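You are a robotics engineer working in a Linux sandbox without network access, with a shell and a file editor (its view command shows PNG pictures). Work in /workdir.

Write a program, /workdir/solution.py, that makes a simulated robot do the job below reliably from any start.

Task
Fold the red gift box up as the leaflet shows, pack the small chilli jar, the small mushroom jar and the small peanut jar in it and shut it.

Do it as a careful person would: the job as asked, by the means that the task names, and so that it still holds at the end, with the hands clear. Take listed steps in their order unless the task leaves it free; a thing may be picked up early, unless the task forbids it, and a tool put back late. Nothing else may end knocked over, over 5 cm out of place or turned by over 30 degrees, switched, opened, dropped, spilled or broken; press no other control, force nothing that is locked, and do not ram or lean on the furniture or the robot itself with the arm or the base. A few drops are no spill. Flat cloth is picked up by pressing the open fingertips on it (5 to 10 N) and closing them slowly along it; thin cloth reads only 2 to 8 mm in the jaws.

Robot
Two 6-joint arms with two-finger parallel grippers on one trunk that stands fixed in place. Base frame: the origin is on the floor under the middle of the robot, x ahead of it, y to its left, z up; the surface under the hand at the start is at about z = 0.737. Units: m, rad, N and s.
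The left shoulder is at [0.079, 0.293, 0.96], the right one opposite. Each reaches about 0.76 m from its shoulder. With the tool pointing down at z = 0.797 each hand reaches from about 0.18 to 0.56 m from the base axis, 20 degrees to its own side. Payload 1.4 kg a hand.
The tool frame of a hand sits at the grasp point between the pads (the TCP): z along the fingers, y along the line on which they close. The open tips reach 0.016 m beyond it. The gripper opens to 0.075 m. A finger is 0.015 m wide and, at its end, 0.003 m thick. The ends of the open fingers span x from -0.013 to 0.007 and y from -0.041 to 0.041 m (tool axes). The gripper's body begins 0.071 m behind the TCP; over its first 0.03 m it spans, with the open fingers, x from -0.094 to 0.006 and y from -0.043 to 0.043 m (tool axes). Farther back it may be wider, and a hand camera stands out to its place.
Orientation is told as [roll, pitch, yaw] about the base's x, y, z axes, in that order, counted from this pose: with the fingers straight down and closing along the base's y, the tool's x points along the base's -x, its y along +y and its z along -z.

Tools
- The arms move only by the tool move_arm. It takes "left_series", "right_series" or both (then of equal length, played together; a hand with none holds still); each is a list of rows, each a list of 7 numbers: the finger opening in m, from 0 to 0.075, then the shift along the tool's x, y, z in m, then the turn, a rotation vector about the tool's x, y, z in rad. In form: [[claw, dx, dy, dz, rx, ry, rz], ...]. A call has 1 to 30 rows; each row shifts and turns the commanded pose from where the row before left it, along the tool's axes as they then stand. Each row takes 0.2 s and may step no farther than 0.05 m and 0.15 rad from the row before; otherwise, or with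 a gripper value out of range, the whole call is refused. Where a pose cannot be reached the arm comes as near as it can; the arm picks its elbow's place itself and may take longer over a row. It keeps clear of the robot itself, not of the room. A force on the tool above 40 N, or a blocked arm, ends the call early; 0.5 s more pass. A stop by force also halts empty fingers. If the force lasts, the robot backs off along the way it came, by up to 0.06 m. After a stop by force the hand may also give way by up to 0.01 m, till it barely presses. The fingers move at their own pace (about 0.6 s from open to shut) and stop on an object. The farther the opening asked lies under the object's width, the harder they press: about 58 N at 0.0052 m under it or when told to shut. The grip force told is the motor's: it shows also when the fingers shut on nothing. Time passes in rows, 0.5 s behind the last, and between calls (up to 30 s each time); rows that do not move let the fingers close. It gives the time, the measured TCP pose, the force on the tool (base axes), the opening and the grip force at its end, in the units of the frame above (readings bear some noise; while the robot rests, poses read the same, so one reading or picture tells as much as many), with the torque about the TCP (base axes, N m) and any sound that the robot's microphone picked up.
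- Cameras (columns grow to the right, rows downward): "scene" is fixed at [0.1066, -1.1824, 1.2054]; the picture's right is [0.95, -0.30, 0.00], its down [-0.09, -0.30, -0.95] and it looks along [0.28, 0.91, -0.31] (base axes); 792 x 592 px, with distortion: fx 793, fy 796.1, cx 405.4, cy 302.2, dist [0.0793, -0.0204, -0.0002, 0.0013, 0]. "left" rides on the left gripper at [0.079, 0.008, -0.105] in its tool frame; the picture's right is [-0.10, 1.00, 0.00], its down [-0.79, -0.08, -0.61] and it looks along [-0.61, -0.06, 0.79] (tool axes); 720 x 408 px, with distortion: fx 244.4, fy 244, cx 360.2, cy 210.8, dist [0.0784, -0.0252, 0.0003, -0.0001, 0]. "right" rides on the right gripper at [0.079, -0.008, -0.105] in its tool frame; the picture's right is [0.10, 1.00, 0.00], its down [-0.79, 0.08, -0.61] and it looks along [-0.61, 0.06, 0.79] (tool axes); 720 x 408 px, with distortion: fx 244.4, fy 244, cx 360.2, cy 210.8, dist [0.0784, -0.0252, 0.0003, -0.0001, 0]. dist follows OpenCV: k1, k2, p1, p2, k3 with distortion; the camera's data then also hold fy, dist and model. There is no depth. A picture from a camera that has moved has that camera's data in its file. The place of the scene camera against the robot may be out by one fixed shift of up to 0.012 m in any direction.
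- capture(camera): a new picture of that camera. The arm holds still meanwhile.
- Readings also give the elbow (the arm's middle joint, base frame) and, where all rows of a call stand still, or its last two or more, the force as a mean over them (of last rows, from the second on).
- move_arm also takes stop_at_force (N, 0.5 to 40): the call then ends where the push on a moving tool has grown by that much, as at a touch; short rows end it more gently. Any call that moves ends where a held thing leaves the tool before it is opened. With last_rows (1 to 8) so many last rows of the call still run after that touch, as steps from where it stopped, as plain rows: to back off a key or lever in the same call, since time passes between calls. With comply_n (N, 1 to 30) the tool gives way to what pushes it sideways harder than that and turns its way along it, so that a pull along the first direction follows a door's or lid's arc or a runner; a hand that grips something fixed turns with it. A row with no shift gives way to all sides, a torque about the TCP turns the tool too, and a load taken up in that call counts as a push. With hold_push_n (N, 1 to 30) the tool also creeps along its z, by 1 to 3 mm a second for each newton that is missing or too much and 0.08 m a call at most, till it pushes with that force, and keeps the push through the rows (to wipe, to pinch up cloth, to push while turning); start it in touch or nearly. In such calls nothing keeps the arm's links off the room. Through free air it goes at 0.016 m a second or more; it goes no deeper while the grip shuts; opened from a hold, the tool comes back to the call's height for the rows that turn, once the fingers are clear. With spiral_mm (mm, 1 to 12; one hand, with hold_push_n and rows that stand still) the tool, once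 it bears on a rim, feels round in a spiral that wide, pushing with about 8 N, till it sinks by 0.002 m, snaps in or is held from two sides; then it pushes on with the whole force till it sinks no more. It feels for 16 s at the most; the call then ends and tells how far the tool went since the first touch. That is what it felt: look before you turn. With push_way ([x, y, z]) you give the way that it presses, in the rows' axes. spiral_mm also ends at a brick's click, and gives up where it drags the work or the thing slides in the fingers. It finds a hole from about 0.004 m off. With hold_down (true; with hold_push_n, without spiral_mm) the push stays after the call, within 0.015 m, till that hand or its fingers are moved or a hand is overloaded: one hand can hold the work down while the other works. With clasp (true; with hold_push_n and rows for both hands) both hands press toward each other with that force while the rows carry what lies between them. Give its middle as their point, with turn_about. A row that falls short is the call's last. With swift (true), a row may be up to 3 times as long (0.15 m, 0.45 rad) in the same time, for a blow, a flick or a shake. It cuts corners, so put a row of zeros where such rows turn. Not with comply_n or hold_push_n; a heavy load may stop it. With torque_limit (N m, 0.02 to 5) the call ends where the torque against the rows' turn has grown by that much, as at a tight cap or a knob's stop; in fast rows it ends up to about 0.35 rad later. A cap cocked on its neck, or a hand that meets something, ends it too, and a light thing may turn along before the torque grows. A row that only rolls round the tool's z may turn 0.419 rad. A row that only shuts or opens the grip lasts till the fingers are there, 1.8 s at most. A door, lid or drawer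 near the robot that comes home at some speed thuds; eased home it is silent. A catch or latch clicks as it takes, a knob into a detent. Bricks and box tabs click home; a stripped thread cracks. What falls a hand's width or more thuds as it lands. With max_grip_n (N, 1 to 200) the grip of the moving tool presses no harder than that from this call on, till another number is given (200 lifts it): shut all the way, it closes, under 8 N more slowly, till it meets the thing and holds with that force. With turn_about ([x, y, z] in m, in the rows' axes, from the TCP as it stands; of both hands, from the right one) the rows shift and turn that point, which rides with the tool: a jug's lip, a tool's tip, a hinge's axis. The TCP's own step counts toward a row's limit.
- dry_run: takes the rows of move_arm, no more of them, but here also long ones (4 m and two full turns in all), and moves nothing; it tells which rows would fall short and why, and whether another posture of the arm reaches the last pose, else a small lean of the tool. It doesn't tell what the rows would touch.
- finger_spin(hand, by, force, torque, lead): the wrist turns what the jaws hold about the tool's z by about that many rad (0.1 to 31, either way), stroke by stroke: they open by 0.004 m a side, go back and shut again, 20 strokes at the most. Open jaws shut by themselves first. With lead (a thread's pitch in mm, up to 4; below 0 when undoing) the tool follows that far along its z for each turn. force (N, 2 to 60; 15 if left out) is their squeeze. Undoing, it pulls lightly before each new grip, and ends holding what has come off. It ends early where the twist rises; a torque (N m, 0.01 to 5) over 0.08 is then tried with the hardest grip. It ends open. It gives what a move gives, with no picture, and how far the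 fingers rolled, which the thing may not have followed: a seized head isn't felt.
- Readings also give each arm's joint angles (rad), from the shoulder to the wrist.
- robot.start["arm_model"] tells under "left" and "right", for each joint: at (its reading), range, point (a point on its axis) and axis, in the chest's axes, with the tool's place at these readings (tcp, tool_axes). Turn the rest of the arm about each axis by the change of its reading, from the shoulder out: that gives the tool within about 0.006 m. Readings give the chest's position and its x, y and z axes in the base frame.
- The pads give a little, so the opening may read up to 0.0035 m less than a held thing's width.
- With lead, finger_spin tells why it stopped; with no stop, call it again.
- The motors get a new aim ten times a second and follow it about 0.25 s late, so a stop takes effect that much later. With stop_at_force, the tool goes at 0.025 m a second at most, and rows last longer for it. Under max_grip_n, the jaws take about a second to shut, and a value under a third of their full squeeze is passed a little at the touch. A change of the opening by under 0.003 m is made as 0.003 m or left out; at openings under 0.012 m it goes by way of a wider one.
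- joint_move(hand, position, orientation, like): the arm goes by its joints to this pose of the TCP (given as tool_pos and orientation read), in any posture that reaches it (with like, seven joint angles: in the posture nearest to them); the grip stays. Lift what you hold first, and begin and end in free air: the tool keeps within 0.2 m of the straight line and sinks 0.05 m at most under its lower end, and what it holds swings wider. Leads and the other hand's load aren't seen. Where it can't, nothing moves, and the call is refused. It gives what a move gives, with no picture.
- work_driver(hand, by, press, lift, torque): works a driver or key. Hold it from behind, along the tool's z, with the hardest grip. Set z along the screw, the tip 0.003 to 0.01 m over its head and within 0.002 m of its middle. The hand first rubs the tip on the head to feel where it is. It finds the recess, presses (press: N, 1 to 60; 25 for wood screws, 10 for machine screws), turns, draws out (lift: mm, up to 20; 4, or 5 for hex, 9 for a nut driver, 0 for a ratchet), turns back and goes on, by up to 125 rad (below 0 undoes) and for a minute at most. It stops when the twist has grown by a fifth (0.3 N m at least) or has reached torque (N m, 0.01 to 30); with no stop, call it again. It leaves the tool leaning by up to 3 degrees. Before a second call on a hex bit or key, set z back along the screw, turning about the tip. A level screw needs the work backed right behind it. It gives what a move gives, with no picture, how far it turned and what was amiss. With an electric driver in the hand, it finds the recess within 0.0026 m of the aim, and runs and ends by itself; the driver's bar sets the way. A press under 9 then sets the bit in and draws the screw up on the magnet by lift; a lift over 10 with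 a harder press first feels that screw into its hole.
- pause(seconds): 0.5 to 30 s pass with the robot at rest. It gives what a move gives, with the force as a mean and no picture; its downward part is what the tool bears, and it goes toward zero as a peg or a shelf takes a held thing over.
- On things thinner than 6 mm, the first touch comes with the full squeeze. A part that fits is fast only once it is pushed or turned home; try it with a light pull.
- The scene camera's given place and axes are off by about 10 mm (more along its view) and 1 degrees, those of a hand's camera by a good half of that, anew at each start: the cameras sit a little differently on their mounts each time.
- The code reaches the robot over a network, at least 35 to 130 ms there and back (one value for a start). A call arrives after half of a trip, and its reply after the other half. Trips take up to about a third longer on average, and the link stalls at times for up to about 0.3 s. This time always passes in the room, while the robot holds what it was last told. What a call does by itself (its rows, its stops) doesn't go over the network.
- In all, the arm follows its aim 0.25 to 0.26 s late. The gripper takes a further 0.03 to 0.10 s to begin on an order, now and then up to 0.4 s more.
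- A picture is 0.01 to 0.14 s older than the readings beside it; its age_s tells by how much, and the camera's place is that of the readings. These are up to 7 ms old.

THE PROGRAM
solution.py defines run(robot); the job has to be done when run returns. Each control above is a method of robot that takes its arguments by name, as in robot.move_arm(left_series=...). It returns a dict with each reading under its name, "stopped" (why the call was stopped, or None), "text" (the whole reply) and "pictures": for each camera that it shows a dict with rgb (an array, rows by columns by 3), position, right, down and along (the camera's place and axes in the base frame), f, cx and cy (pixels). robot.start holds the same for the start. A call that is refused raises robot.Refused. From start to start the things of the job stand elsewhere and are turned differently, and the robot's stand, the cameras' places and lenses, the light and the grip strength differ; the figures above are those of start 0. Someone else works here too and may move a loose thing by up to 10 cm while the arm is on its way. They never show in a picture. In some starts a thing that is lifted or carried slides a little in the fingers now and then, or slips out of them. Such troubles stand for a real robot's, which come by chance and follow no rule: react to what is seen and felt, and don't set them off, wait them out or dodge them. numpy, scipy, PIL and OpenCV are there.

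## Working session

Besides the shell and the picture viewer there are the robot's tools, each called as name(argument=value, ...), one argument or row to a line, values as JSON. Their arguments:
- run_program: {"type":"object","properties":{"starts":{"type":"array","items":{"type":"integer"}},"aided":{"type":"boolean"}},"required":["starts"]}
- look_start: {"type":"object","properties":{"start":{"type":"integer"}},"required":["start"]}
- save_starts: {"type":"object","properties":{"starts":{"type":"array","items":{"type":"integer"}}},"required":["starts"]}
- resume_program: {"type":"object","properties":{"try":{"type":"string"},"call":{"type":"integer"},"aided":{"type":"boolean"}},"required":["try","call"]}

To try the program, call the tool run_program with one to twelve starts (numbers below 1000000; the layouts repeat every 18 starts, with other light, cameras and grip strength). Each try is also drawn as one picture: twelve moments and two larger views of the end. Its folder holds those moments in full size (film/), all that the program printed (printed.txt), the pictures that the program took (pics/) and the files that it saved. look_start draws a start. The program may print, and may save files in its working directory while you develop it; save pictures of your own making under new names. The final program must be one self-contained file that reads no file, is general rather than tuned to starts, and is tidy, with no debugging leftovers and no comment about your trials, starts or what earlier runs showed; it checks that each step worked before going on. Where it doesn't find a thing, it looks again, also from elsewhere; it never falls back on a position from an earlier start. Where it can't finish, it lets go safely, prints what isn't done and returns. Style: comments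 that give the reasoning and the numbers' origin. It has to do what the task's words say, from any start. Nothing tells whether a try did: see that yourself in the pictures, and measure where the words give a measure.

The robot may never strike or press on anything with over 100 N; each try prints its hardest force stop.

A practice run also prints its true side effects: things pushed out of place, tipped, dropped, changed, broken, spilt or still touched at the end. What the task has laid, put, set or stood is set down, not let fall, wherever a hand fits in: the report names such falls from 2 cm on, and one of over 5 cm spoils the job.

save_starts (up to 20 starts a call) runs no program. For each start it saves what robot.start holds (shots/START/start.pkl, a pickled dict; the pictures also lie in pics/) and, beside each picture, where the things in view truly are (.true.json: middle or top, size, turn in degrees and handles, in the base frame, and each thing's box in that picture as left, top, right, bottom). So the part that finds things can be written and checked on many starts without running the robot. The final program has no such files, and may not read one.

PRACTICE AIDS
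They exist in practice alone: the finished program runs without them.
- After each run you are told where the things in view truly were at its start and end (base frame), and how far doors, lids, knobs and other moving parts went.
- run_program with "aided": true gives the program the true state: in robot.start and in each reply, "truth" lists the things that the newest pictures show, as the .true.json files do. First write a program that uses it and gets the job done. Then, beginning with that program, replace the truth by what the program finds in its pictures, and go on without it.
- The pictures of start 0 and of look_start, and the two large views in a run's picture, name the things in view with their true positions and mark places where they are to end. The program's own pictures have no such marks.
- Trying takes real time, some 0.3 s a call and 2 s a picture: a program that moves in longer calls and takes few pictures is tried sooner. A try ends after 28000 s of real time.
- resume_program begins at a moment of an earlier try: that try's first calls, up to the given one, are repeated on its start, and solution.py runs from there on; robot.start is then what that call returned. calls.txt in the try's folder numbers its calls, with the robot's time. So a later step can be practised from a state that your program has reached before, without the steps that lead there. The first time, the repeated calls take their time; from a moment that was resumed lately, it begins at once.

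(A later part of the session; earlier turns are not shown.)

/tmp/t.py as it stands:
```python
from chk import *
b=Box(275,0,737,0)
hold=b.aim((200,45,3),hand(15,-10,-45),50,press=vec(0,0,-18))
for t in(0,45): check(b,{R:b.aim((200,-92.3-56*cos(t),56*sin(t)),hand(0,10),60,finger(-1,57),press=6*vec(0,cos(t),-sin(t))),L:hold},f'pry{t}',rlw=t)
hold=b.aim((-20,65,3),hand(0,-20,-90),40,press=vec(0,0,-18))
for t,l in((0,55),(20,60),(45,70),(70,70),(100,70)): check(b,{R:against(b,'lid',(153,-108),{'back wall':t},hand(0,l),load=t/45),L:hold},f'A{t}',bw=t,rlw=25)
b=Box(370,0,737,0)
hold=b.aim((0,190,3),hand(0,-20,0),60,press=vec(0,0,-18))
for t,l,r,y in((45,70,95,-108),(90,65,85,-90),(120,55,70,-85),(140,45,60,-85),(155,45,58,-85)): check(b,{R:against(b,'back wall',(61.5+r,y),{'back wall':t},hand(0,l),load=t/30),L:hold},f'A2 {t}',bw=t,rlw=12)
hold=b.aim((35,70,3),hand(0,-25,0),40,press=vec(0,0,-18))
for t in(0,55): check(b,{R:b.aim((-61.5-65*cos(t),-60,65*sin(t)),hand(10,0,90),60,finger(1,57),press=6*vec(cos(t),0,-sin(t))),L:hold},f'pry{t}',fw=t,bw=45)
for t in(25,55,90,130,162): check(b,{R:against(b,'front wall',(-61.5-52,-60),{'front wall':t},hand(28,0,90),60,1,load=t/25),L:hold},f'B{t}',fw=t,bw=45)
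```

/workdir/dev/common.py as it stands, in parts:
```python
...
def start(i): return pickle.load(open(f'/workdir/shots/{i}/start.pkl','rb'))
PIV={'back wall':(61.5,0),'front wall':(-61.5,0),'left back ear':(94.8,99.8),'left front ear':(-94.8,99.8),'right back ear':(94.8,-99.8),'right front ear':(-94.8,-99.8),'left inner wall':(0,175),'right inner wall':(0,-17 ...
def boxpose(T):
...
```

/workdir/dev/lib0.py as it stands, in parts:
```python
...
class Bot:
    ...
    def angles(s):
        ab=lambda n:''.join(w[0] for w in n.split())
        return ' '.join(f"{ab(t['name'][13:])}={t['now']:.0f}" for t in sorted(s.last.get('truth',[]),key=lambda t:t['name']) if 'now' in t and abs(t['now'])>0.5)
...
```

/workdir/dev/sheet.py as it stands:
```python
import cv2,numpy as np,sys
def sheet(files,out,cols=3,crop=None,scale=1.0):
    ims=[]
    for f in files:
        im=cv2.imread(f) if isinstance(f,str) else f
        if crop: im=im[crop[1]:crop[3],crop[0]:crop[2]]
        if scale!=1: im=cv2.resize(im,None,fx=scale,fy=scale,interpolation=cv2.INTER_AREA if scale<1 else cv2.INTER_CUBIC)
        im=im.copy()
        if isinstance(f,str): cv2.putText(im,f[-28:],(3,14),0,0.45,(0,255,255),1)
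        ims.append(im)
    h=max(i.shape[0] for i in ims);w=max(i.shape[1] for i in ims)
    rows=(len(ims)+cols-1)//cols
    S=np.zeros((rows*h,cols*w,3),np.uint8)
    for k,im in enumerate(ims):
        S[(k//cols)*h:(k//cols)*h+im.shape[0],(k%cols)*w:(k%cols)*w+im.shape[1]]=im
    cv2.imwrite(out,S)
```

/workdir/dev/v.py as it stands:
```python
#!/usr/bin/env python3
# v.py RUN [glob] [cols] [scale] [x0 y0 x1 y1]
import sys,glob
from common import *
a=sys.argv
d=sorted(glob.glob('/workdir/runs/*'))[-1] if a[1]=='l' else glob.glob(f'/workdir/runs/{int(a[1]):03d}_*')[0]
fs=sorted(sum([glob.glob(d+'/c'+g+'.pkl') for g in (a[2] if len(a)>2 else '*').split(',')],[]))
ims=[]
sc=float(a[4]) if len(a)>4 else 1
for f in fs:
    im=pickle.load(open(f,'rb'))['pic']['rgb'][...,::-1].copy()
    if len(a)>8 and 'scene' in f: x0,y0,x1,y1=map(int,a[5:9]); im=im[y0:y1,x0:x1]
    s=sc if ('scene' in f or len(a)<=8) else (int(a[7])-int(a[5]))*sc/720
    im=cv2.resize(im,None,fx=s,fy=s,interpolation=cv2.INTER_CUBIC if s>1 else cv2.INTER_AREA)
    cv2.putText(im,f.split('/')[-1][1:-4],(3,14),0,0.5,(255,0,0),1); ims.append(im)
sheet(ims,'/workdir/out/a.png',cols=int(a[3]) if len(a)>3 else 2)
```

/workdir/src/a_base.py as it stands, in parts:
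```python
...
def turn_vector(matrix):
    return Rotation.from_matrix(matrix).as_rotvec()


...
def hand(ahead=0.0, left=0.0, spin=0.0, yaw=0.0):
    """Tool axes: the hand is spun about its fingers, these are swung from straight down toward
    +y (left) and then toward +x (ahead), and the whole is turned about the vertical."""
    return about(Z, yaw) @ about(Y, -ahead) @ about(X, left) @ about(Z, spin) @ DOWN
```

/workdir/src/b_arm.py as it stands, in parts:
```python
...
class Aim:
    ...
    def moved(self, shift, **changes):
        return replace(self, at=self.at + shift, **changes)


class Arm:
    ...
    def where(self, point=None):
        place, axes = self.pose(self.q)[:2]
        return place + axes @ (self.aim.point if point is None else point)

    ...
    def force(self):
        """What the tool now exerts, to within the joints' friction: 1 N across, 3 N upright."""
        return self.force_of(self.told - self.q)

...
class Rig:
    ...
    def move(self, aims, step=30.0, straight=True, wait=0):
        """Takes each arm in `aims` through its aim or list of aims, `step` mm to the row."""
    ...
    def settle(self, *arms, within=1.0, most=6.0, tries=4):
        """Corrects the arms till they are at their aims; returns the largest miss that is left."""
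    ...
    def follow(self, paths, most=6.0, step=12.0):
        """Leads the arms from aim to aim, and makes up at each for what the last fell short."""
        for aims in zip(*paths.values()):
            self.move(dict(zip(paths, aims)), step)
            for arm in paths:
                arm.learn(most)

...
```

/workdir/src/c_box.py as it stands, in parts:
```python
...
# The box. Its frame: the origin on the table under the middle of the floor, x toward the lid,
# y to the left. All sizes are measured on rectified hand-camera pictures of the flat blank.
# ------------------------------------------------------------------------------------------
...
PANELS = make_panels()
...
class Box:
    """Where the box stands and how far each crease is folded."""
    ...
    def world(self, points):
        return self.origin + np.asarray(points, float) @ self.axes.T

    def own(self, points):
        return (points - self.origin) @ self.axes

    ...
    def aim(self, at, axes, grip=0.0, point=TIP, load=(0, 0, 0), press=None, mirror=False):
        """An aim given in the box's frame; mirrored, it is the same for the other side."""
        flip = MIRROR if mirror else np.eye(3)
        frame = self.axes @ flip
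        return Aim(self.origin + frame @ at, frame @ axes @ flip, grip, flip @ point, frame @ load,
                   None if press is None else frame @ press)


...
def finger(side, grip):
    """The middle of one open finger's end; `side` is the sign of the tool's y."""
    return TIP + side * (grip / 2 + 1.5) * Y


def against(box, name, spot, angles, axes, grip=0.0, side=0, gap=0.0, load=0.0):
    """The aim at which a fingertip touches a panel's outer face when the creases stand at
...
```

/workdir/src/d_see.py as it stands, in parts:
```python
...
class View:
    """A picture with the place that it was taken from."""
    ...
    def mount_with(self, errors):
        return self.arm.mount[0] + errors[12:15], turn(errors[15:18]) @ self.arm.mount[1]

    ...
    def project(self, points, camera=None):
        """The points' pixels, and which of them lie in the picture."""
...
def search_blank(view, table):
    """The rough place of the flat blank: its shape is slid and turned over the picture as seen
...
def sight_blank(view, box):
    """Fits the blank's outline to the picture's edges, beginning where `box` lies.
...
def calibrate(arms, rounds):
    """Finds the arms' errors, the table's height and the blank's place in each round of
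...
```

```bash
cd /workdir && echo $PYTHONPATH; cp /tmp/t.py dev/t.py; python3 dev/t.py
```

```text
pry0 | R:J4=38 rlw/fin@1=1 | L:J4=55 l/fin@2=-1 | arms fin/fin=37
pry45 | R:J4=31 rlw/fin@1=0 | L:J4=55 l/fin@2=-1 | arms fin/fin=23
A0 | R:J5=33 table/fin=1 rlw/fin@29=-5 | L:J3=38
A20 | R:J5=28 rlw/fin@49=-3 | L:J3=38
A45 | R:J5=17 rlw/fin@35=6 | L:J3=38
A70 | R:J5=17 rlw/fin@-1=8 | L:J3=38
A100 | R:J5=18 | L:J3=38 l/wrist=-9 f/wrist=-17
A2 45 | R:J5=17 rlw/fin@39=-3 | L:J3=61 liw/fin@10=-2
A2 90 | R:J5=23 l/fin@1=1 rlw/fin@4=2 | L:J3=61 liw/fin@10=-2
A2 120 | R:J5=34 bw/fin@-3=7 l/fin@-1=2 rlw/fin@7=3 | L:J3=61 lbe/fin@25=8 liw/fin@10=-2
A2 140 | R:J5=44 bw/fin@-0=2 l/fin@-1=2 rlw/fin@6=5 | L:J3=61 lbe/fin@16=6 liw/fin@10=-2
A2 155 | R:J5=45 bw/fin@-0=2 l/fin@-1=3 rlw/fin@5=6 | L:J3=61 lbe/fin@6=6 liw/fin@10=-2
pry0 | R:J3=56 fw/fin@1=0 | L:J4=61 l/fin@65=3 lbe/fin@60=-7 low/fin@13=4 llw/fin@74=-3
pry55 | R:J4=53 fw/fin@1=0 | L:J4=61 l/fin@65=3 lbe/fin@60=-7 low/fin@13=4 llw/fin@74=-3
B25 | R:J3=49 plat/wrist=28 fw/fin@5=-2 | L:J4=61 l/fin@65=3 lbe/fin@60=-7 low/fin@13=4 llw/fin@74=-3
B55 | R:J3=51 fw/fin@13=-0 | L:J4=61 l/fin@65=3 lbe/fin@60=-7 low/fin@13=4 llw/fin@74=-3
B90 | R:J3=55 fw/fin@-1=2 | L:J4=61 l/fin@65=3 lbe/fin@60=-7 low/fin@13=4 llw/fin@74=-3
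B130 | R:J3=60 fw/fin@-2=2 | L:J4=61 l/fin@65=3 lbe/fin@60=-7 low/fin@13=4 llw/fin@74=-3 | arms fin/rail=53
B162 | R:J3=61 fw/fin@-1=2 | L:J4=61 l/fin@65=3 lbe/fin@60=-7 low/fin@13=4 llw/fin@74=-3 | arms fin/fin=38
```

```bash
cd /workdir && cat > src/e_steps.py <<'E'
from d_see import *


class Job(Rig):
    def __init__(self, robot):
        super().__init__(robot)
        self.box = None
        self.rounds = []

    def note(self, *a, **k):
        pass

    def look(self, arm):
        return View(self.robot.capture(camera=arm.name)['pictures'][arm.name], arm)

    def survey(self):
        sights = []
        frame = Box(340, 0, TABLE_GUESS, 0)
        for at, axes in (((0, -130, 170), hand(5, 0, 0)), ((0, -150, 130), hand(0, 45, 0)),
                         ((-10, -165, 130), hand(15, 0, 80))):
            self.fly({arm: frame.aim(at, axes, OPEN, mirror=arm.side > 0) for arm in self.arms})
            for arm in self.arms:
                view = self.look(arm)
                sight = sight_blank(view, search_blank(view, TABLE_GUESS))
                if sight:
                    sights.append((view, sight))
        self.rounds.append(sights)
        self.box, worst = calibrate(self.arms, self.rounds)
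        print('survey', len(sights), worst)
        self.rest()

    def rest(self, *arms):
        frame = Box(320, 0, TABLE_GUESS, 0)
        self.fly({arm: frame.aim((0, -250, 170), hand(0, 10, 30), OPEN, mirror=arm.side > 0)
                  for arm in arms or self.arms})

    def bear_on(self, aims, force, height=50):
        self.fly({arm: aim.moved(-height * aim.axes[:, 2]) for arm, aim in aims.items()})
        self.move({arm: aim.moved(3 * Z) for arm, aim in aims.items()})
        self.move({arm: [replace(aim, press=-3 * Z), replace(aim, press=-force * Z)] for arm, aim in aims.items()})

    def let_up(self, *arms, height=50):
        for arm in arms:
            arm.trim = np.zeros(6)
        here = {arm: replace(arm.aim, at=arm.where(), press=None, load=np.zeros(3)) for arm in arms}
        self.move({arm: [aim, aim.moved(8 * Z), aim.moved(8 * Z - height * aim.axes[:, 2])] for arm, aim in here.items()})

    def slide(self, spots, x):
        box = self.box
        self.bear_on({arm: box.aim(*spot) for arm, spot in spots.items()}, 6)
        goal = Box(x, 0, box.origin[2], 0)
        count = int(max(np.linalg.norm(goal.origin - box.origin) / 40, abs(box.yaw) / 12)) + 1
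        ways = [Box(*(box.origin + s * (goal.origin - box.origin)), box.yaw * (1 - s)) for s in np.arange(1, count + 1) / count]
        self.follow({arm: [b.aim(*spot, press=-6 * Z) for b in ways] for arm, spot in spots.items()}, step=15)
        self.settle(*spots, within=3)
        self.note('slid')
        box.origin, box.yaw = goal.origin, 0
        self.let_up(*spots)

    def centre(self):
        self.slide({arm: ((20, arm.side * 135, 3), hand(5)) for arm in self.arms}, 275)

    def pry(self, arm, name, spot, axes, side, angle, force=6):
        box, panel = self.box, PANELS[name]
        length = vec(*spot, 0) @ panel.way - panel.crease
        foot = vec(*spot, 0) - length * panel.way
        point = finger(side, 57)

        def at(degrees, out=0, up=0, push=0, down=0):
            way = panel.way * cos(degrees) + Z * sin(degrees)
            return box.aim(foot + (length + out) * way + up * Z, axes, 60, point,
                           press=-push * way if push else -down * Z if down else None)
        self.fly({arm: at(0, 6, 50)})
        self.move({arm: at(0, 5, 5)})
        self.settle(arm)
        self.note('over')
        self.move({arm: at(0, 4, 0, down=2.5)})
        self.note('down')
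        arm.trim = np.zeros(6)
        self.move({arm: at(0, push=force)}, wait=1)
        self.note('push')
        for a in np.linspace(0, angle, 5)[1:]:
            self.follow({arm: [at(a, push=force)]})
            self.note('pry %d' % a)
        self.snap('scene')
        arm.trim = np.zeros(6)
        self.move({arm: [at(angle, 5), at(angle, 25)]})
        self.note('off')

    def pry_wing(self):
        self.bear_on({self.left: self.box.aim((190, 65, 3), hand(12, -5, -20), 50)}, 20)
        self.note('hold')
        self.pry(self.right, 'right lid wing', (200, -148), hand(0, 10), -1, 42)
        self.let_up(self.left)

    def raise_back(self):
        box, arm = self.box, self.right
        self.bear_on({self.left: box.aim((-20, 65, 3), hand(0, -30, -90), 40)}, 18)
        start = box.aim((153, -160, 5), hand(0, 53))
        self.fly({arm: start.moved(40 * Z)})
        self.move({arm: start})
        self.settle(arm)
        self.note('start')
        self.follow({arm: [box.aim((180, -158, 5), hand(0, 53)), box.aim((180, -138, 5), hand(0, 53))]})
        self.note('under')
        self.snap('scene')
        for t, lean, r, y in ((10, 60, 115, -128), (22, 68, 105, -115), (35, 70, 95, -108), (50, 70, 92, -108), (65, 70, 92, -105), (80, 70, 90, -100), (92, 70, 88, -92), (102, 70, 85, -88)):
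            self.follow({arm: [against(box, 'back wall', (61.5 + r, y), {'back wall': t}, hand(0, lean), load=t / 45)]})
            self.note('back %d' % t)
        self.snap('scene')
        arm.trim = np.zeros(6)
        self.move({arm: [against(box, 'back wall', (61.5 + 90, y), {'back wall': t}, hand(0, 65)) for t, y in ((70, -100), (45, -105), (25, -110), (25, -180))]})
        self.note('off')
        self.let_up(self.left)
        self.note('off')
E
cat > dev/harness.py <<'E'
import sys,pickle,time,traceback,os; sys.path[:0]=['/workdir/src','/workdir/dev']
from e_steps import *
import common
np.set_printoptions(suppress=True,precision=1,linewidth=200)
def ab(n): return ''.join(w[0] for w in n.split())
class Spy:
    """wraps the robot: counts calls, keeps truth, saves pictures"""
    def __init__(s,r): s.r=r; s.start=r.start; s.n=0; s.T={}; s.upd(r.start); s.job=None; s.tag=''
    def upd(s,r):
        s.new={t['name']:t for t in r.get('truth',[])} or getattr(s,'new',{}); s.T.update(s.new)
    def __getattr__(s,k):
        f=getattr(s.r,k)
        if k=='Refused': return f
        def g(**kw):
            r=f(**kw); s.n+=1; s.upd(r)
            if 'time_s' in r: s.t=r['time_s']
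            for l in r['text'].split('\n'):
                if 'sound' in l or 'heard' in l: print('    ##',l[:100])
            if k=='capture':
                c=kw['camera']; j=s.job; a=getattr(j,c,None)
                pickle.dump(dict(pic=r['pictures'][c],truth=r.get('truth'),T=s.T,cam=c,arm=a,box=j.box),open(f'c{s.n:03d}_{c}_{s.tag}.pkl','wb'))
            return r
        return g
class Dev(Job):
    aided=True
    def snap(s,*cs):
        for c in cs: s.robot.capture(camera=c)
    def truebox(s):
        T=s.robot.new; T={k:v for k,v in T.items() if k=='red gift box' or k[13:] in('back wall','front wall','left outer wall','right outer wall')}
        if 'red gift box' not in T: return None
        x,y,th,z=common.boxpose(T)
        if len(T)<3: th=np.radians(T['red gift box']['yaw']+90)
        return Box(x*1e3,y*1e3,z*1e3,np.degrees(th))
    def survey(s):
        super().survey()
        if s.robot.T: t=s.truebox(); s.gauge=(s.box.origin-t.origin,s.box.yaw-t.yaw); print('gauge',*s.gauge)
    def sync(s):
        t=s.truebox()
        if t and hasattr(s,'gauge'): s.box.origin[:2]=(t.origin+s.gauge[0])[:2]; s.box.yaw=t.yaw+s.gauge[1]
        for n in PANELS:
            if 'red gift box '+n in s.robot.T: s.box.angles[n]=s.robot.T['red gift box '+n]['now']
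    def note(s,tag,full=False):
        if not s.robot.T: return
        f=lambda v,d=0:','.join(f'{x:.{d}f}' for x in v); o=[f'{s.robot.n} {tag}']; last=s.__dict__.setdefault('_l',{})
        for a in s.arms:
            if full or last.get(a.name) is not a.aim: o.append(f'{a.name[0].upper()}e({f((a.where()-a.aim.at)@s.box.axes)})F({f(a.force()@s.box.axes)})')
            last[a.name]=a.aim
        for n in PANELS:
            v=s.robot.T.get('red gift box '+n,{}).get('now',0)
            if abs(v-last.get(n,0))>1.5 or (full and abs(v)>1.5): o.append(f'{ab(n)}={v:.0f}'); last[n]=v
        t=s.truebox()
        if t and hasattr(s,'gauge'):
            d=np.r_[s.box.own(t.origin+s.gauge[0]),t.yaw+s.gauge[1]-s.box.yaw,s.robot.T['red gift box']['tilt']]
            if np.abs(d-last.get('box',0)).max()>1.5: o.append(f'box({f(d)})'); last['box']=d
        print(*o)
def play(robot,steps,state=None):
    spy=Spy(robot)
    if state: j=Dev.__new__(Dev); j.__dict__=pickle.load(open('/workdir/runs/'+state,'rb')); spy.n,T=j.saved; spy.T={**T,**spy.T}; j.robot=spy
    else: j=Dev(spy)
    spy.job=j; t=time.time()
    try:
        for st in steps.split():
            spy.tag=st.split('(')[0]; eval('j.'+st+('' if '(' in st else '()'),{'j':j,'L':j.left,'R':j.right,**globals()})
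            if st=='sync' or st.startswith('snap'): continue
            j.saved=spy.n,spy.T; pickle.dump({k:v for k,v in j.__dict__.items() if k!='robot'},open(f's{spy.n}.pkl','wb')); j.note(f'== {st} t={time.time()-t:.0f}',True)
    except Exception: print(traceback.format_exc()[-700:]); j.note('fail',True); j.snap('scene')
E
cat > go.sh <<'E'
#!/bin/bash
# go.sh "steps" [state]
cat > /workdir/solution.py <<F
import sys; sys.path.insert(0,'/workdir/dev')
from harness import play
def run(robot): play(robot,"""$1""",${2:+"'$2'"})
F
E
chmod +x go.sh; ./go.sh "survey centre survey pry_wing sync raise_back"
```

```text
(no output)
```

run_program(
  starts=[12],
  aided=true,
)

```text
start 12: the program ran to its end; ended at 77 s after 63 calls; force stops 0; side effects: none; picture: runs/019_start12/film.png
truly, at the start (base frame, m): red gift box middle [0.41, 0.004, 0.737], turned -94.0 degrees; small chilli jar middle [0.498, 0.3, 0.755], turned -107.0 degrees; red gift box inside top [0.413, 0.003, 0.738], turned -94.0 degrees; small mushroom jar middle [0.661, 0.23, 0.755], turned -100.0 degrees; small peanut jar middle [0.446, -0.357, 0.755], turned 10.0 degrees; red gift box right front ear middle [0.309, -0.118, 0.737], turned to -0.0 degrees (shut 90.0, open 0.0); red gift box left front ear middle [0.325, 0.137, 0.737], turned to -0.0 degrees (shut 90.0, open 0.0); red gift box front wall middle [0.316, 0.01, 0.737], turned to 0.0 degrees (shut 90.0, open 0.0); red gift box right outer wall middle [0.401, -0.132, 0.737], turned to 0.0 degrees (shut 90.0, open 0.0); red gift box left outer wall middle [0.418, 0.139, 0.737], turned to 0.0 degrees (shut 90.0, open 0.0); red gift box left wall top middle [0.421, 0.175, 0.737], turned to 0.0 degrees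 (shut 90.0, open 0.0); red gift box right wall top middle [0.399, -0.168, 0.737], turned to 0.0 degrees (shut 90.0, open 0.0); red gift box left inner wall middle [0.423, 0.21, 0.737], turned to 0.0 degrees (shut 90.0, open 0.0); red gift box right inner wall middle [0.396, -0.203, 0.737], turned to 0.0 degrees (shut 90.0, open 0.0); red gift box right back ear middle [0.494, -0.129, 0.737], turned to 0.0 degrees (shut 90.0, open 0.0); red gift box left back ear middle [0.51, 0.125, 0.737], turned to 0.0 degrees (shut 90.0, open 0.0)
truly, at the end (base frame, m): red gift box middle [0.322, 0.002, 0.737], turned -89.0 degrees; small chilli jar middle [0.498, 0.3, 0.755], turned -107.0 degrees; red gift box inside top [0.326, 0.002, 0.738], turned -89.0 degrees; small mushroom jar middle [0.661, 0.23, 0.755], turned -100.0 degrees; small peanut jar middle [0.446, -0.357, 0.755], turned 10.0 degrees; red gift box left outer wall middle [0.321, 0.138, 0.737], turned to 0.0 degrees (shut 90.0, open 0.0); red gift box right back ear middle [0.416, -0.124, 0.737], turned to 0.0 degrees (shut 90.0, open 0.0); red gift box right lid wing middle [0.51, -0.11, 0.747], turned to 23.7 degrees (shut 90.0, open 0.0); red gift box left wall top middle [0.32, 0.174, 0.737], turned to 0.1 degrees (shut 90.0, open 0.0); red gift box left front ear middle [0.228, 0.129, 0.737], turned to 0.0 degrees (shut 90.0, open 0.0); red gift box left inner wall middle [0.32, 0.209, 0.737], turned to -0.0 degrees (shut 90.0, open 0.0); red gift box left back ear middle [0.413, 0.131, 0.737], turned to 0.0 degrees (shut 90.0, open 0.0); red gift box front wall middle [0.228, 0.001, 0.737], turned to 0.0 degrees (shut 90.0, open 0.0); red gift box right inner wall middle [0.324, -0.205, 0.737], turned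 to 0.0 degrees (shut 90.0, open 0.0); red gift box right wall top middle [0.323, -0.17, 0.737], turned to 0.1 degrees (shut 90.0, open 0.0); red gift box right outer wall middle [0.323, -0.134, 0.737], turned to -0.0 degrees (shut 90.0, open 0.0)
truly, parts that move: red gift box right front ear turns from 90 (shut) to 0 (open) degrees: -0 at the start, -0 to -0 on the way, 0 at the end; red gift box left front ear turns from 90 (shut) to 0 (open) degrees: -0 at the start, -0 to -0 on the way, 0 at the end; red gift box front wall turns from 90 (shut) to 0 (open) degrees: 0 at the start, 0 to 0 on the way, 0 at the end; red gift box right outer wall turns from 90 (shut) to 0 (open) degrees: 0 at the start, 0 to 0 on the way, -0 at the end; red gift box left outer wall turns from 90 (shut) to 0 (open) degrees: 0 at the start, 0 to 0 on the way, 0 at the end; red gift box left wall top turns from 90 (shut) to 0 (open) degrees: 0 at the start, 0 to 0.1 on the way, 0.1 at the end; red gift box right wall top turns from 90 (shut) to 0 (open) degrees: 0 at the start, 0 to 0.1 on the way, 0.1 at the end; red gift box left inner wall turns from 90 (shut) to 0 (open) degrees: 0 at the start, 0 to 0 on the way, -0 at the end
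survey 6 1.6778670414592731
gauge [-9.1 -2.   2.1] -0.6044011785909973
10 == survey t=13 Le(-0,-1,-1)F(0,0,2) Re(-1,-1,-0)F(0,0,1)
17 slid Le(2,-0,1)F(-3,-0,-7) Re(2,0,0)F(-3,-0,-7) box(-88,-9,0,3,0)
18 == centre t=29 Le(1,2,-3)F(-0,-0,1) Re(-1,-2,-1)F(-0,0,-0) box(37,-0,0,-1,0)
survey 6 2.110734452814505
gauge [-9.1 -0.8  2.2] -0.552471932406204
28 == survey t=42 Le(-1,1,0)F(0,-0,1) Re(-1,-1,-2)F(0,0,2) box(0,0,0,0,0)
31 hold Le(-4,-1,-1)F(0,0,-19)
35 over Re(-0,0,-0)F(-0,0,-1)
36 down Re(0,-1,2)F(-0,0,-4)
37 push Re(1,9,3)F(-0,5,-2)
38 pry 10 Re(1,8,-7)F(-0,4,1)
39 pry 21 Re(1,6,-7)F(-1,5,2) rlw=10
40 pry 31 Re(2,6,-5)F(-1,5,0) rlw=20
41 pry 42 Re(2,3,-7)F(-1,6,-0) rlw=28
43 off Re(-0,-1,-3)F(-0,0,1) rlw=8
44 == pry_wing t=65 Le(-1,-0,-2)F(-0,0,1) Re(-1,-2,-3)F(0,0,1) rlw=8
49 start Le(-4,4,1)F(1,-1,-19) Re(-1,-0,0)F(0,-0,0)
51 under Re(2,-3,-1)F(-0,1,-0)
53 back 10 Re(2,-4,-6)F(-1,2,1) rlw=19
54 back 22 Re(1,-4,-5)F(-2,3,1) bw=7 l=2 rlw=30
55 back 35 Re(3,-1,-6)F(-3,2,3) bw=14 rlw=47
56 back 50 Re(-9,8,13)F(-1,0,1) bw=0 rlw=24
57 back 65 Re(-6,4,4)F(-0,-1,0)
58 back 80 Re(-3,1,-0)F(-0,-0,-0)
59 back 92 Re(-3,-1,-2)F(0,1,-0)
60 back 102 Re(-0,-1,-1)F(-0,2,-1)
62 off Re(0,2,1)F(-0,-1,0)
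63 off Le(1,0,-1)F(-0,0,0)
63 == raise_back t=96 Le(1,0,-1)F(-0,0,0) Re(2,1,2)F(-1,-1,0) l=4 rlw=24
```

```bash
cd /workdir && sed -n 36,39p runs/019_start12/calls.txt | cut -c1-300; python3 - <<'E'
import sys; sys.path.insert(0,'dev')
from harness import *
d=pickle.load(open('runs/019_start12/s44.pkl','rb'))
print(d['right'].width,d['left'].width,d['right'].errors/ERROR_SIZES,d['box'].origin,d['box'].yaw)
print(d['saved'][1]['red gift box right lid wing'])
E
python3 dev/v.py l '*scene*' 2 2.5 250 200 530 400
```

```text
36 45.3 s move_arm
37 46.4 s move_arm
38 47.2 s move_arm
39 48.0 s move_arm
60.1 49.9 [-0.2 -0.3  0.2  1.2  0.1 -0.7  0.5  0.1 -0.2 -0.1 -0.9 -0.1  0.4  0.   0.2 -1.2  0.9 -0.1] [311.6   0.9 737.2] -0.829260984583964
{'name': 'red gift box right lid wing', 'centre': [0.507, -0.115, 0.74], 'handles': [[0.52, -0.138, 0.743]], 'moves': 'turns', 'axis': [-1.0, 0.0, 0.0], 'pivot': [0.505, -0.091, 0.737], 'now': 7.9, 'shut_open': [90.0, 0.0]}Traceback (most recent call last):
  File "/workdir/dev/v.py", line 11, in <module>
    im=pickle.load(open(f,'rb'))['pic']['rgb'][...,::-1].copy()
       ~~~~~~~~~~~^^^^^^^^^^^^^^
ModuleNotFoundError: No module named 'c_box'
```

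View /workdir/out/a.png

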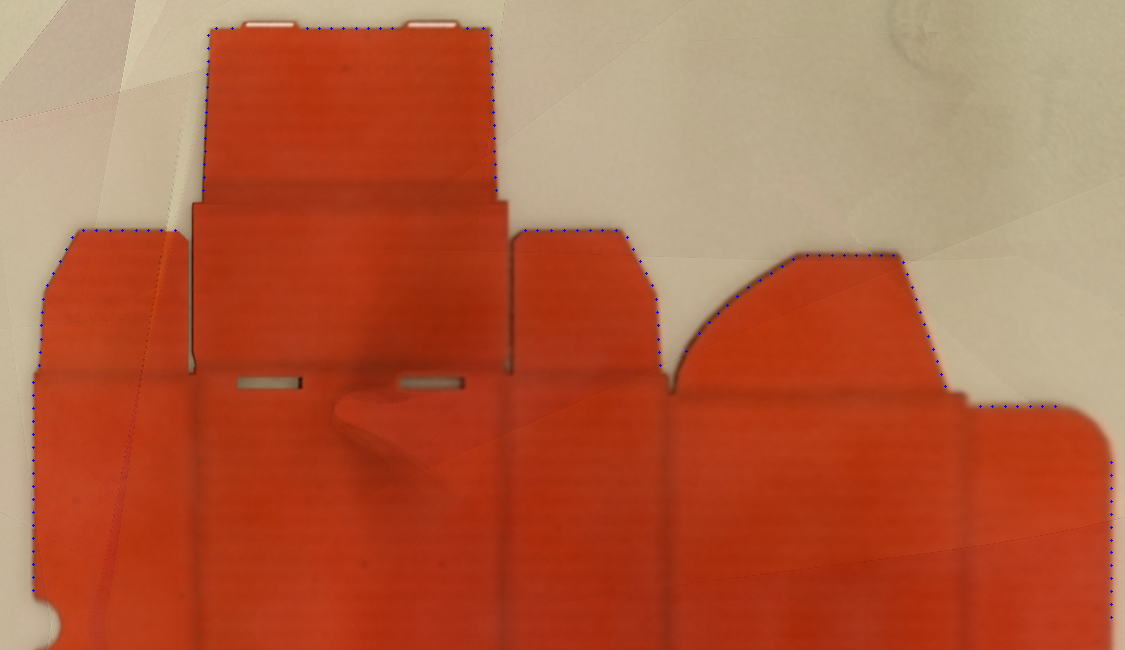

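```bash
cd /workdir && sed -i "s#^import sys,glob#import sys,glob; sys.path.insert(0,'/workdir/src')#" dev/v.py && cat > dev/x.py <<'E'
from e_steps import *
def x1(j):
    n=j.note
    def note(t,*a):
        n(t,*a)
        if t in('down','push','pry 21','pry 42'): j.snap('right'); print('  w',j.right.width)
    j.note=note; j.pry_wing(); del j.note
    box=j.box
    for f,g,dx in((3,0,-40),(10,0,40),(6,60,-40),(15,60,40)):
        j.sync(); spots={a:((20,a.side*135,3),hand(0),g) for a in j.arms}
        j.bear_on({a:box.aim(*s) for a,s in spots.items()},f,20); j.note('on %d %d'%(f,g))
        for k in range(2):
            box.origin[0]+=dx/2; j.follow({a:[box.aim(*s,press=-f*Z)] for a,s in spots.items()},most=10); j.note('drag')
        j.settle(*j.arms,within=3,most=10); j.note('set'); j.let_up(*j.arms,height=10); j.note('up')
E
sed -i 's/^import common$/import common,x/' dev/harness.py; sed -i "s/eval('j.'+st+('' if '(' in st else '()'),/eval(('x.'+st+'(j)' if st[0]=='x' else 'j.'+st+('' if '(' in st else '()')),/" dev/harness.py; ./go.sh x1 019_start12/s28.pkl
```

```text
(no output)
```

resume_program(
  try="019_start12",
  call=28,
  aided=true,
)

```text
start 12: the program ran to its end; ended at 91 s after 57 calls; force stops 0; side effects: none; picture: runs/020_start12/film.png
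truly, at the start (base frame, m): red gift box middle [0.41, 0.004, 0.737], turned -94.0 degrees; small chilli jar middle [0.498, 0.3, 0.755], turned -107.0 degrees; red gift box inside top [0.413, 0.003, 0.738], turned -94.0 degrees; small mushroom jar middle [0.661, 0.23, 0.755], turned -100.0 degrees; small peanut jar middle [0.446, -0.357, 0.755], turned 10.0 degrees; red gift box right front ear middle [0.309, -0.118, 0.737], turned to -0.0 degrees (shut 90.0, open 0.0); red gift box left front ear middle [0.325, 0.137, 0.737], turned to -0.0 degrees (shut 90.0, open 0.0); red gift box front wall middle [0.316, 0.01, 0.737], turned to 0.0 degrees (shut 90.0, open 0.0); red gift box right outer wall middle [0.401, -0.132, 0.737], turned to 0.0 degrees (shut 90.0, open 0.0); red gift box left outer wall middle [0.418, 0.139, 0.737], turned to 0.0 degrees (shut 90.0, open 0.0); red gift box left wall top middle [0.421, 0.175, 0.737], turned to 0.0 degrees (shut 90.0, open 0.0); red gift box right wall top middle [0.399, -0.168, 0.737], turned to 0.0 degrees (shut 90.0, open 0.0); red gift box left inner wall middle [0.423, 0.21, 0.737], turned to 0.0 degrees (shut 90.0, open 0.0); red gift box right inner wall middle [0.396, -0.203, 0.737], turned to 0.0 degrees (shut 90.0, open 0.0); red gift box right back ear middle [0.494, -0.129, 0.737], turned to 0.0 degrees (shut 90.0, open 0.0); red gift box left back ear middle [0.51, 0.125, 0.737], turned to 0.0 degrees (shut 90.0, open 0.0)
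truly, at the end (base frame, m): red gift box middle [0.363, 0.002, 0.737], turned -91.0 degrees; small chilli jar middle [0.498, 0.3, 0.755], turned -107.0 degrees; red gift box inside top [0.367, 0.002, 0.738], turned -91.0 degrees; small mushroom jar middle [0.661, 0.23, 0.755], turned -100.0 degrees; small peanut jar middle [0.446, -0.357, 0.755], turned 10.0 degrees; red gift box left outer wall middle [0.366, 0.138, 0.737], turned to -0.0 degrees (shut 90.0, open 0.0); red gift box right outer wall middle [0.36, -0.134, 0.737], turned to 0.0 degrees (shut 90.0, open 0.0); red gift box left wall top middle [0.367, 0.174, 0.737], turned to 0.0 degrees (shut 90.0, open 0.0); red gift box right wall top middle [0.359, -0.17, 0.737], turned to 0.1 degrees (shut 90.0, open 0.0); red gift box right back ear middle [0.452, -0.127, 0.737], turned to 0.1 degrees (shut 90.0, open 0.0); red gift box left inner wall middle [0.367, 0.209, 0.737], turned to 0.0 degrees (shut 90.0, open 0.0); red gift box left front ear middle [0.273, 0.132, 0.737], turned to 0.0 degrees (shut 90.0, open 0.0); red gift box right inner wall middle [0.358, -0.205, 0.737], turned to -0.0 degrees (shut 90.0, open 0.0); red gift box left back ear middle [0.458, 0.127, 0.737], turned to 0.1 degrees (shut 90.0, open 0.0); red gift box right front ear middle [0.267, -0.123, 0.737], turned to 0.0 degrees (shut 90.0, open 0.0); red gift box back wall middle [0.457, 0.0, 0.737], turned to 0.0 degrees (shut 90.0, open 0.0)
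truly, parts that move: red gift box right front ear turns from 90 (shut) to 0 (open) degrees: -0 at the start, -0 to -0 on the way, 0 at the end; red gift box left front ear turns from 90 (shut) to 0 (open) degrees: -0 at the start, -0 to -0 on the way, 0 at the end; red gift box front wall turns from 90 (shut) to 0 (open) degrees: 0 at the start, 0 to 0 on the way, 0 at the end; red gift box right outer wall turns from 90 (shut) to 0 (open) degrees: 0 at the start, 0 to 0 on the way, 0 at the end; red gift box left outer wall turns from 90 (shut) to 0 (open) degrees: 0 at the start, 0 to 0 on the way, -0 at the end; red gift box left wall top turns from 90 (shut) to 0 (open) degrees: 0 at the start, 0 to 0.2 on the way, 0 at the end; red gift box right wall top turns from 90 (shut) to 0 (open) degrees: 0 at the start, 0 to 0.2 on the way, 0.1 at the end; red gift box left inner wall turns from 90 (shut) to 0 (open) degrees: 0 at the start, 0 to 0 on the way, 0 at the end
31 hold Le(-4,-1,-2)F(0,0,-20) Re(-1,-1,-2)F(0,0,2) box(-0,-0,0,-0,0)
35 over Re(-0,0,-0)F(-0,0,-0)
36 down Re(2,-0,2)F(-1,0,-4)
  w 60.1
38 push Re(3,9,4)F(-1,5,-3)
  w 60.6
40 pry 10 Re(3,8,-5)F(-1,5,-1) rlw=2
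41 pry 21 Re(2,6,-9)F(-1,5,1) rlw=7
  w 60.6
43 pry 31 Re(-6,29,-6)F(-0,1,2) rlw=0
44 pry 42 Re(1,41,-9)F(-0,0,-0)
  w 60.1
47 off Re(-0,-0,-3)F(0,-0,1)
51 on 3 0 Le(0,-0,1)F(-0,-0,-3) Re(1,1,0)F(-0,-0,-3)
52 drag Le(13,-1,1)F(-1,-1,-4) Re(13,3,1)F(-1,0,-4) box(15,0,0,0,0)
53 drag Le(8,-3,1)F(-2,-0,-4) Re(6,2,0)F(-2,0,-3) box(18,-1,0,0,0)
57 set box(10,-1,0,0,0)
58 up Le(-2,-1,-2)F(0,0,1) Re(-2,-1,-3)F(0,-0,2)
61 on 10 0 Le(-0,-1,-0)F(0,0,-9) Re(-0,1,-1)F(0,-0,-9) box(0,0,0,0,0)
62 drag Le(-20,-1,0)F(2,1,-8) Re(-19,-1,-1)F(2,-1,-8) box(-20,-0,0,0,0)
63 drag Le(-24,1,0)F(4,2,-10) Re(-22,-2,-0)F(4,-1,-10) box(-27,0,0,1,0)
67 set box(1,1,0,0,0)
68 up Le(-4,0,-3)F(1,0,3) Re(-2,-1,-3)F(0,-0,2)
71 on 6 60 Le(0,1,0)F(-0,-0,-6) Re(2,-1,-0)F(-0,0,-6)
72 drag Le(19,-0,1)F(-2,-1,-8) Re(20,2,0)F(-2,1,-7) box(20,0,0,-0,0)
73 drag Le(6,-1,1)F(-2,-1,-4) Re(6,4,0)F(-3,0,-6) box(16,1,0,1,0)
74 set box(10,-0,0,0,0)
75 up Le(-2,1,-3)F(0,0,2) Re(0,-1,-4)F(-0,0,2)
78 on 15 60 Le(-1,0,-1)F(0,-0,-14) Re(2,-0,-1)F(-0,0,-15) box(0,0,0,0,0)
79 drag Le(-19,1,-0)F(2,1,-14) Re(-17,-1,-1)F(2,-1,-13) box(-20,-0,0,0,0)
80 drag Le(-37,1,0)F(5,2,-15) Re(-35,-2,-1)F(5,-2,-14) box(-40,-0,0,0,0)
84 set box(21,0,0,-1,0)
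85 up Le(-1,1,-1)F(0,-0,-0) Re(-1,-2,-2)F(0,0,1)
85 == x1 t=78 Le(-1,1,-1)F(0,-0,-0) Re(-1,-2,-2)F(0,0,1)
```

```bash
cd /workdir && python3 - <<'E'
import sys,glob; sys.path.insert(0,'dev')
from harness import *
ims=[]
for f in sorted(glob.glob(sorted(glob.glob('runs/*'))[-1]+'/c*right*')):
    d=pickle.load(open(f,'rb')); v=View(d['pic'],d['arm']); im=cv2.resize(v.rgb[140:240,250:380,::-1],None,fx=5,fy=5,interpolation=cv2.INTER_CUBIC)
    for u in v.project(d['box'].world(OUTLINE))[0]: cv2.circle(im,tuple(((u-(250,140)+.5)*5).astype(int)),2,(255,0,0),-1)
    ims.append(im)
common.sheet(ims,'out/a.png',cols=4,scale=.55)
E
```

```text
(no output)
```

View /workdir/out/a.png

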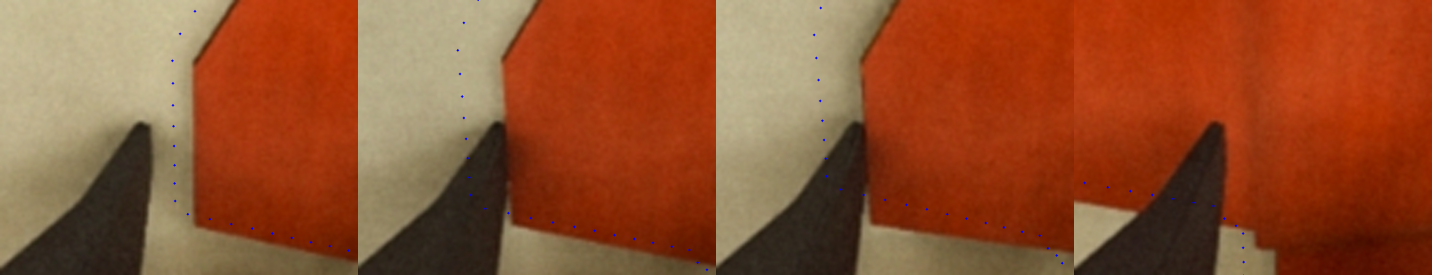

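```bash
cd /workdir && cat > dev/x.py <<'E'
from e_steps import *
def seen(j,a):
    v=j.look(a); s=sight_blank(v,j.box); c,C=v.mount_with(a.errors); j.sync()
    if s: print('   true-model',s[0]+s[1]@C.T@(TIP-c)-j.box.own(a.where(TIP)),'rot mrad',turn_vector(j.box.axes@s[1]@v.camera[1].T)*1e3,'defl',((a.told-a.q)*1e3).round(0))
def x1(j):
    box=j.box; R=j.right
    j.bear_on({j.left:box.aim((0,150,3),hand(0),70)},30)
    for spot in((0,-60,3),(0,-205,3)):
        j.sync(); j.bear_on({R:box.aim(spot,hand(0))},10,20); j.note('on'); a=R.aim; seen(j,R)
        for d in(Y,-Y,X,-X) if spot[1]>-100 else (Y,):
            a=replace(a,at=R.where())
            for f in(3,5,7,9):
                j.move({R:replace(a,load=d*f)}); j.note(f'{d*f}')
                if f==5: j.move({R:R.aim},wait=12); j.note('wait'); seen(j,R)
            j.move({R:replace(a,at=R.where())})
        j.let_up(R,height=10)
E
./go.sh x1 019_start12/s28.pkl
```

```text
(no output)
```

resume_program(
  try="019_start12",
  call=28,
  aided=true,
)

```text
start 12: the program ran to its end; ended at 88 s after 48 calls; force stops 0; side effects: giftbox left side is still touched; giftbox left inner is still touched; picture: runs/021_start12/film.png
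truly, at the start (base frame, m): red gift box middle [0.41, 0.004, 0.737], turned -94.0 degrees; small chilli jar middle [0.498, 0.3, 0.755], turned -107.0 degrees; red gift box inside top [0.413, 0.003, 0.738], turned -94.0 degrees; small mushroom jar middle [0.661, 0.23, 0.755], turned -100.0 degrees; small peanut jar middle [0.446, -0.357, 0.755], turned 10.0 degrees; red gift box right front ear middle [0.309, -0.118, 0.737], turned to -0.0 degrees (shut 90.0, open 0.0); red gift box left front ear middle [0.325, 0.137, 0.737], turned to -0.0 degrees (shut 90.0, open 0.0); red gift box front wall middle [0.316, 0.01, 0.737], turned to 0.0 degrees (shut 90.0, open 0.0); red gift box right outer wall middle [0.401, -0.132, 0.737], turned to 0.0 degrees (shut 90.0, open 0.0); red gift box left outer wall middle [0.418, 0.139, 0.737], turned to 0.0 degrees (shut 90.0, open 0.0); red gift box left wall top middle [0.421, 0.175, 0.737], turned to 0.0 degrees (shut 90.0, open 0.0); red gift box right wall top middle [0.399, -0.168, 0.737], turned to 0.0 degrees (shut 90.0, open 0.0); red gift box left inner wall middle [0.423, 0.21, 0.737], turned to 0.0 degrees (shut 90.0, open 0.0); red gift box right inner wall middle [0.396, -0.203, 0.737], turned to 0.0 degrees (shut 90.0, open 0.0); red gift box right back ear middle [0.494, -0.129, 0.737], turned to 0.0 degrees (shut 90.0, open 0.0); red gift box left back ear middle [0.51, 0.125, 0.737], turned to 0.0 degrees (shut 90.0, open 0.0)
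truly, at the end (base frame, m): red gift box middle [0.321, 0.002, 0.737], turned -90.0 degrees; red gift box inside top [0.325, 0.002, 0.738], turned -90.0 degrees; small mushroom jar middle [0.661, 0.23, 0.755], turned -100.0 degrees; small peanut jar middle [0.446, -0.357, 0.755], turned 10.0 degrees; red gift box left outer wall middle [0.321, 0.138, 0.737], turned to 0.0 degrees (shut 90.0, open 0.0); red gift box left wall top middle [0.322, 0.173, 0.737], turned to -0.1 degrees (shut 90.0, open 0.0); red gift box right inner wall middle [0.32, -0.206, 0.737], turned to 0.0 degrees (shut 90.0, open 0.0); red gift box right wall top middle [0.32, -0.17, 0.737], turned to -0.0 degrees (shut 90.0, open 0.0); red gift box left inner wall middle [0.322, 0.209, 0.737], turned to 0.2 degrees (shut 90.0, open 0.0); red gift box right outer wall middle [0.32, -0.134, 0.737], turned to -0.0 degrees (shut 90.0, open 0.0); red gift box left front ear middle [0.229, 0.129, 0.737], turned to 0.0 degrees (shut 90.0, open 0.0); red gift box left back ear middle [0.414, 0.129, 0.737], turned to 0.0 degrees (shut 90.0, open 0.0); red gift box right back ear middle [0.413, -0.126, 0.737], turned to 0.0 degrees (shut 90.0, open 0.0); red gift box right front ear middle [0.228, -0.125, 0.737], turned to 0.0 degrees (shut 90.0, open 0.0); red gift box front wall middle [0.227, 0.002, 0.737], turned to 0.0 degrees (shut 90.0, open 0.0); red gift box back wall middle [0.415, 0.001, 0.737], turned to -0.0 degrees (shut 90.0, open 0.0)
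truly, parts that move: red gift box right front ear turns from 90 (shut) to 0 (open) degrees: -0 at the start, -0 to -0 on the way, 0 at the end; red gift box left front ear turns from 90 (shut) to 0 (open) degrees: -0 at the start, -0 to -0 on the way, 0 at the end; red gift box front wall turns from 90 (shut) to 0 (open) degrees: 0 at the start, 0 to 0 on the way, 0 at the end; red gift box right outer wall turns from 90 (shut) to 0 (open) degrees: 0 at the start, 0 to 0 on the way, -0 at the end; red gift box left outer wall turns from 90 (shut) to 0 (open) degrees: 0 at the start, 0 to 0 on the way, 0 at the end; red gift box left wall top turns from 90 (shut) to 0 (open) degrees: 0 at the start, -0.1 to 0.1 on the way, -0.1 at the end; red gift box right wall top turns from 90 (shut) to 0 (open) degrees: 0 at the start, 0 to 0.1 on the way, -0 at the end; red gift box left inner wall turns from 90 (shut) to 0 (open) degrees: 0 at the start, 0 to 0.2 on the way, 0.2 at the end
34 on Le(-1,-1,-2)F(0,0,-27) Re(1,-1,-1)F(-0,0,-10) box(0,0,0,0,0)
   true-model [ 0.1 -0.9  0.1] rot mrad [-2.4  1.6 -2.6] defl [  3.  40.  19. -31.  25.   3.]
36 [0. 3. 0.] Re(-0,2,0)F(-0,3,-10)
37 [0. 5. 0.] Re(0,3,1)F(-0,5,-10)
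38 wait
   true-model [ 0.1 -3.7 -0.5] rot mrad [-9.2  2.2 -1.4] defl [  12.   31.    7. -115.  -36.   18.]
40 [0. 7. 0.] Re(0,4,1)F(-0,6,-10)
41 [0. 9. 0.] Re(2,14,1)F(0,7,-10)
43 [-0. -3. -0.] Re(-1,-2,-0)F(0,-2,-11)
44 [-0. -5. -0.] Re(-1,-3,-1)F(0,-4,-11)
45 wait
   true-model [1.2 1.5 0.1] rot mrad [ 5.6 -6.5  0. ] defl [-11.  48.  36.  41. 100. -12.]
47 [-0. -7. -0.] Re(-1,-4,-0)F(-0,-6,-11)
48 [-0. -9. -0.] Re(-1,-9,-1)F(-0,-8,-11)
50 [3. 0. 0.] Re(2,-1,-0)F(3,0,-9)
51 [5. 0. 0.] Re(3,-1,0)F(5,0,-10)
52 wait
   true-model [-2.8  0.4 -0.2] rot mrad [0.9 7.3 5. ] defl [ -16.   33.    1. -129.   71.   -2.]
54 [7. 0. 0.] Re(3,-1,0)F(7,0,-10)
55 [9. 0. 0.] Re(10,-1,1)F(8,1,-10)
57 [-3. -0. -0.] Re(-3,2,0)F(-2,-0,-10)
58 [-5. -0. -0.] Re(-5,2,1)F(-4,-0,-10)
59 wait
   true-model [ 4.  -2.1 -0.4] rot mrad [ -3.8 -11.3  -5.8] defl [ 11.  56.  33.  65. -12.   6.]
61 [-7. -0. -0.] Re(-6,3,0)F(-6,-1,-10)
62 [-9. -0. -0.] Re(-13,2,1)F(-7,-1,-10)
67 on Re(2,-2,-1)F(-0,1,-10)
   true-model [-0.4 -0.9  0.5] rot mrad [ 3.5  1.9 -3.4] defl [  7.  29.  14. -34.  10.   8.]
69 [0. 3. 0.] Re(0,1,-0)F(0,3,-10)
70 [0. 5. 0.] Re(-0,2,0)F(0,5,-10)
71 wait
   true-model [-0.4 -2.9  0.5] rot mrad [-3.9  2.1 -2.9] defl [ 18.  25.   7. -80. -58.  23.]
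73 [0. 7. 0.] Re(0,3,0)F(-0,7,-11)
74 [0. 9. 0.] Re(1,3,0)F(-0,8,-10)
76 == x1 t=84 Le(-1,-1,-2)F(0,0,-28) Re(-1,-0,-3)F(0,-0,2)
```

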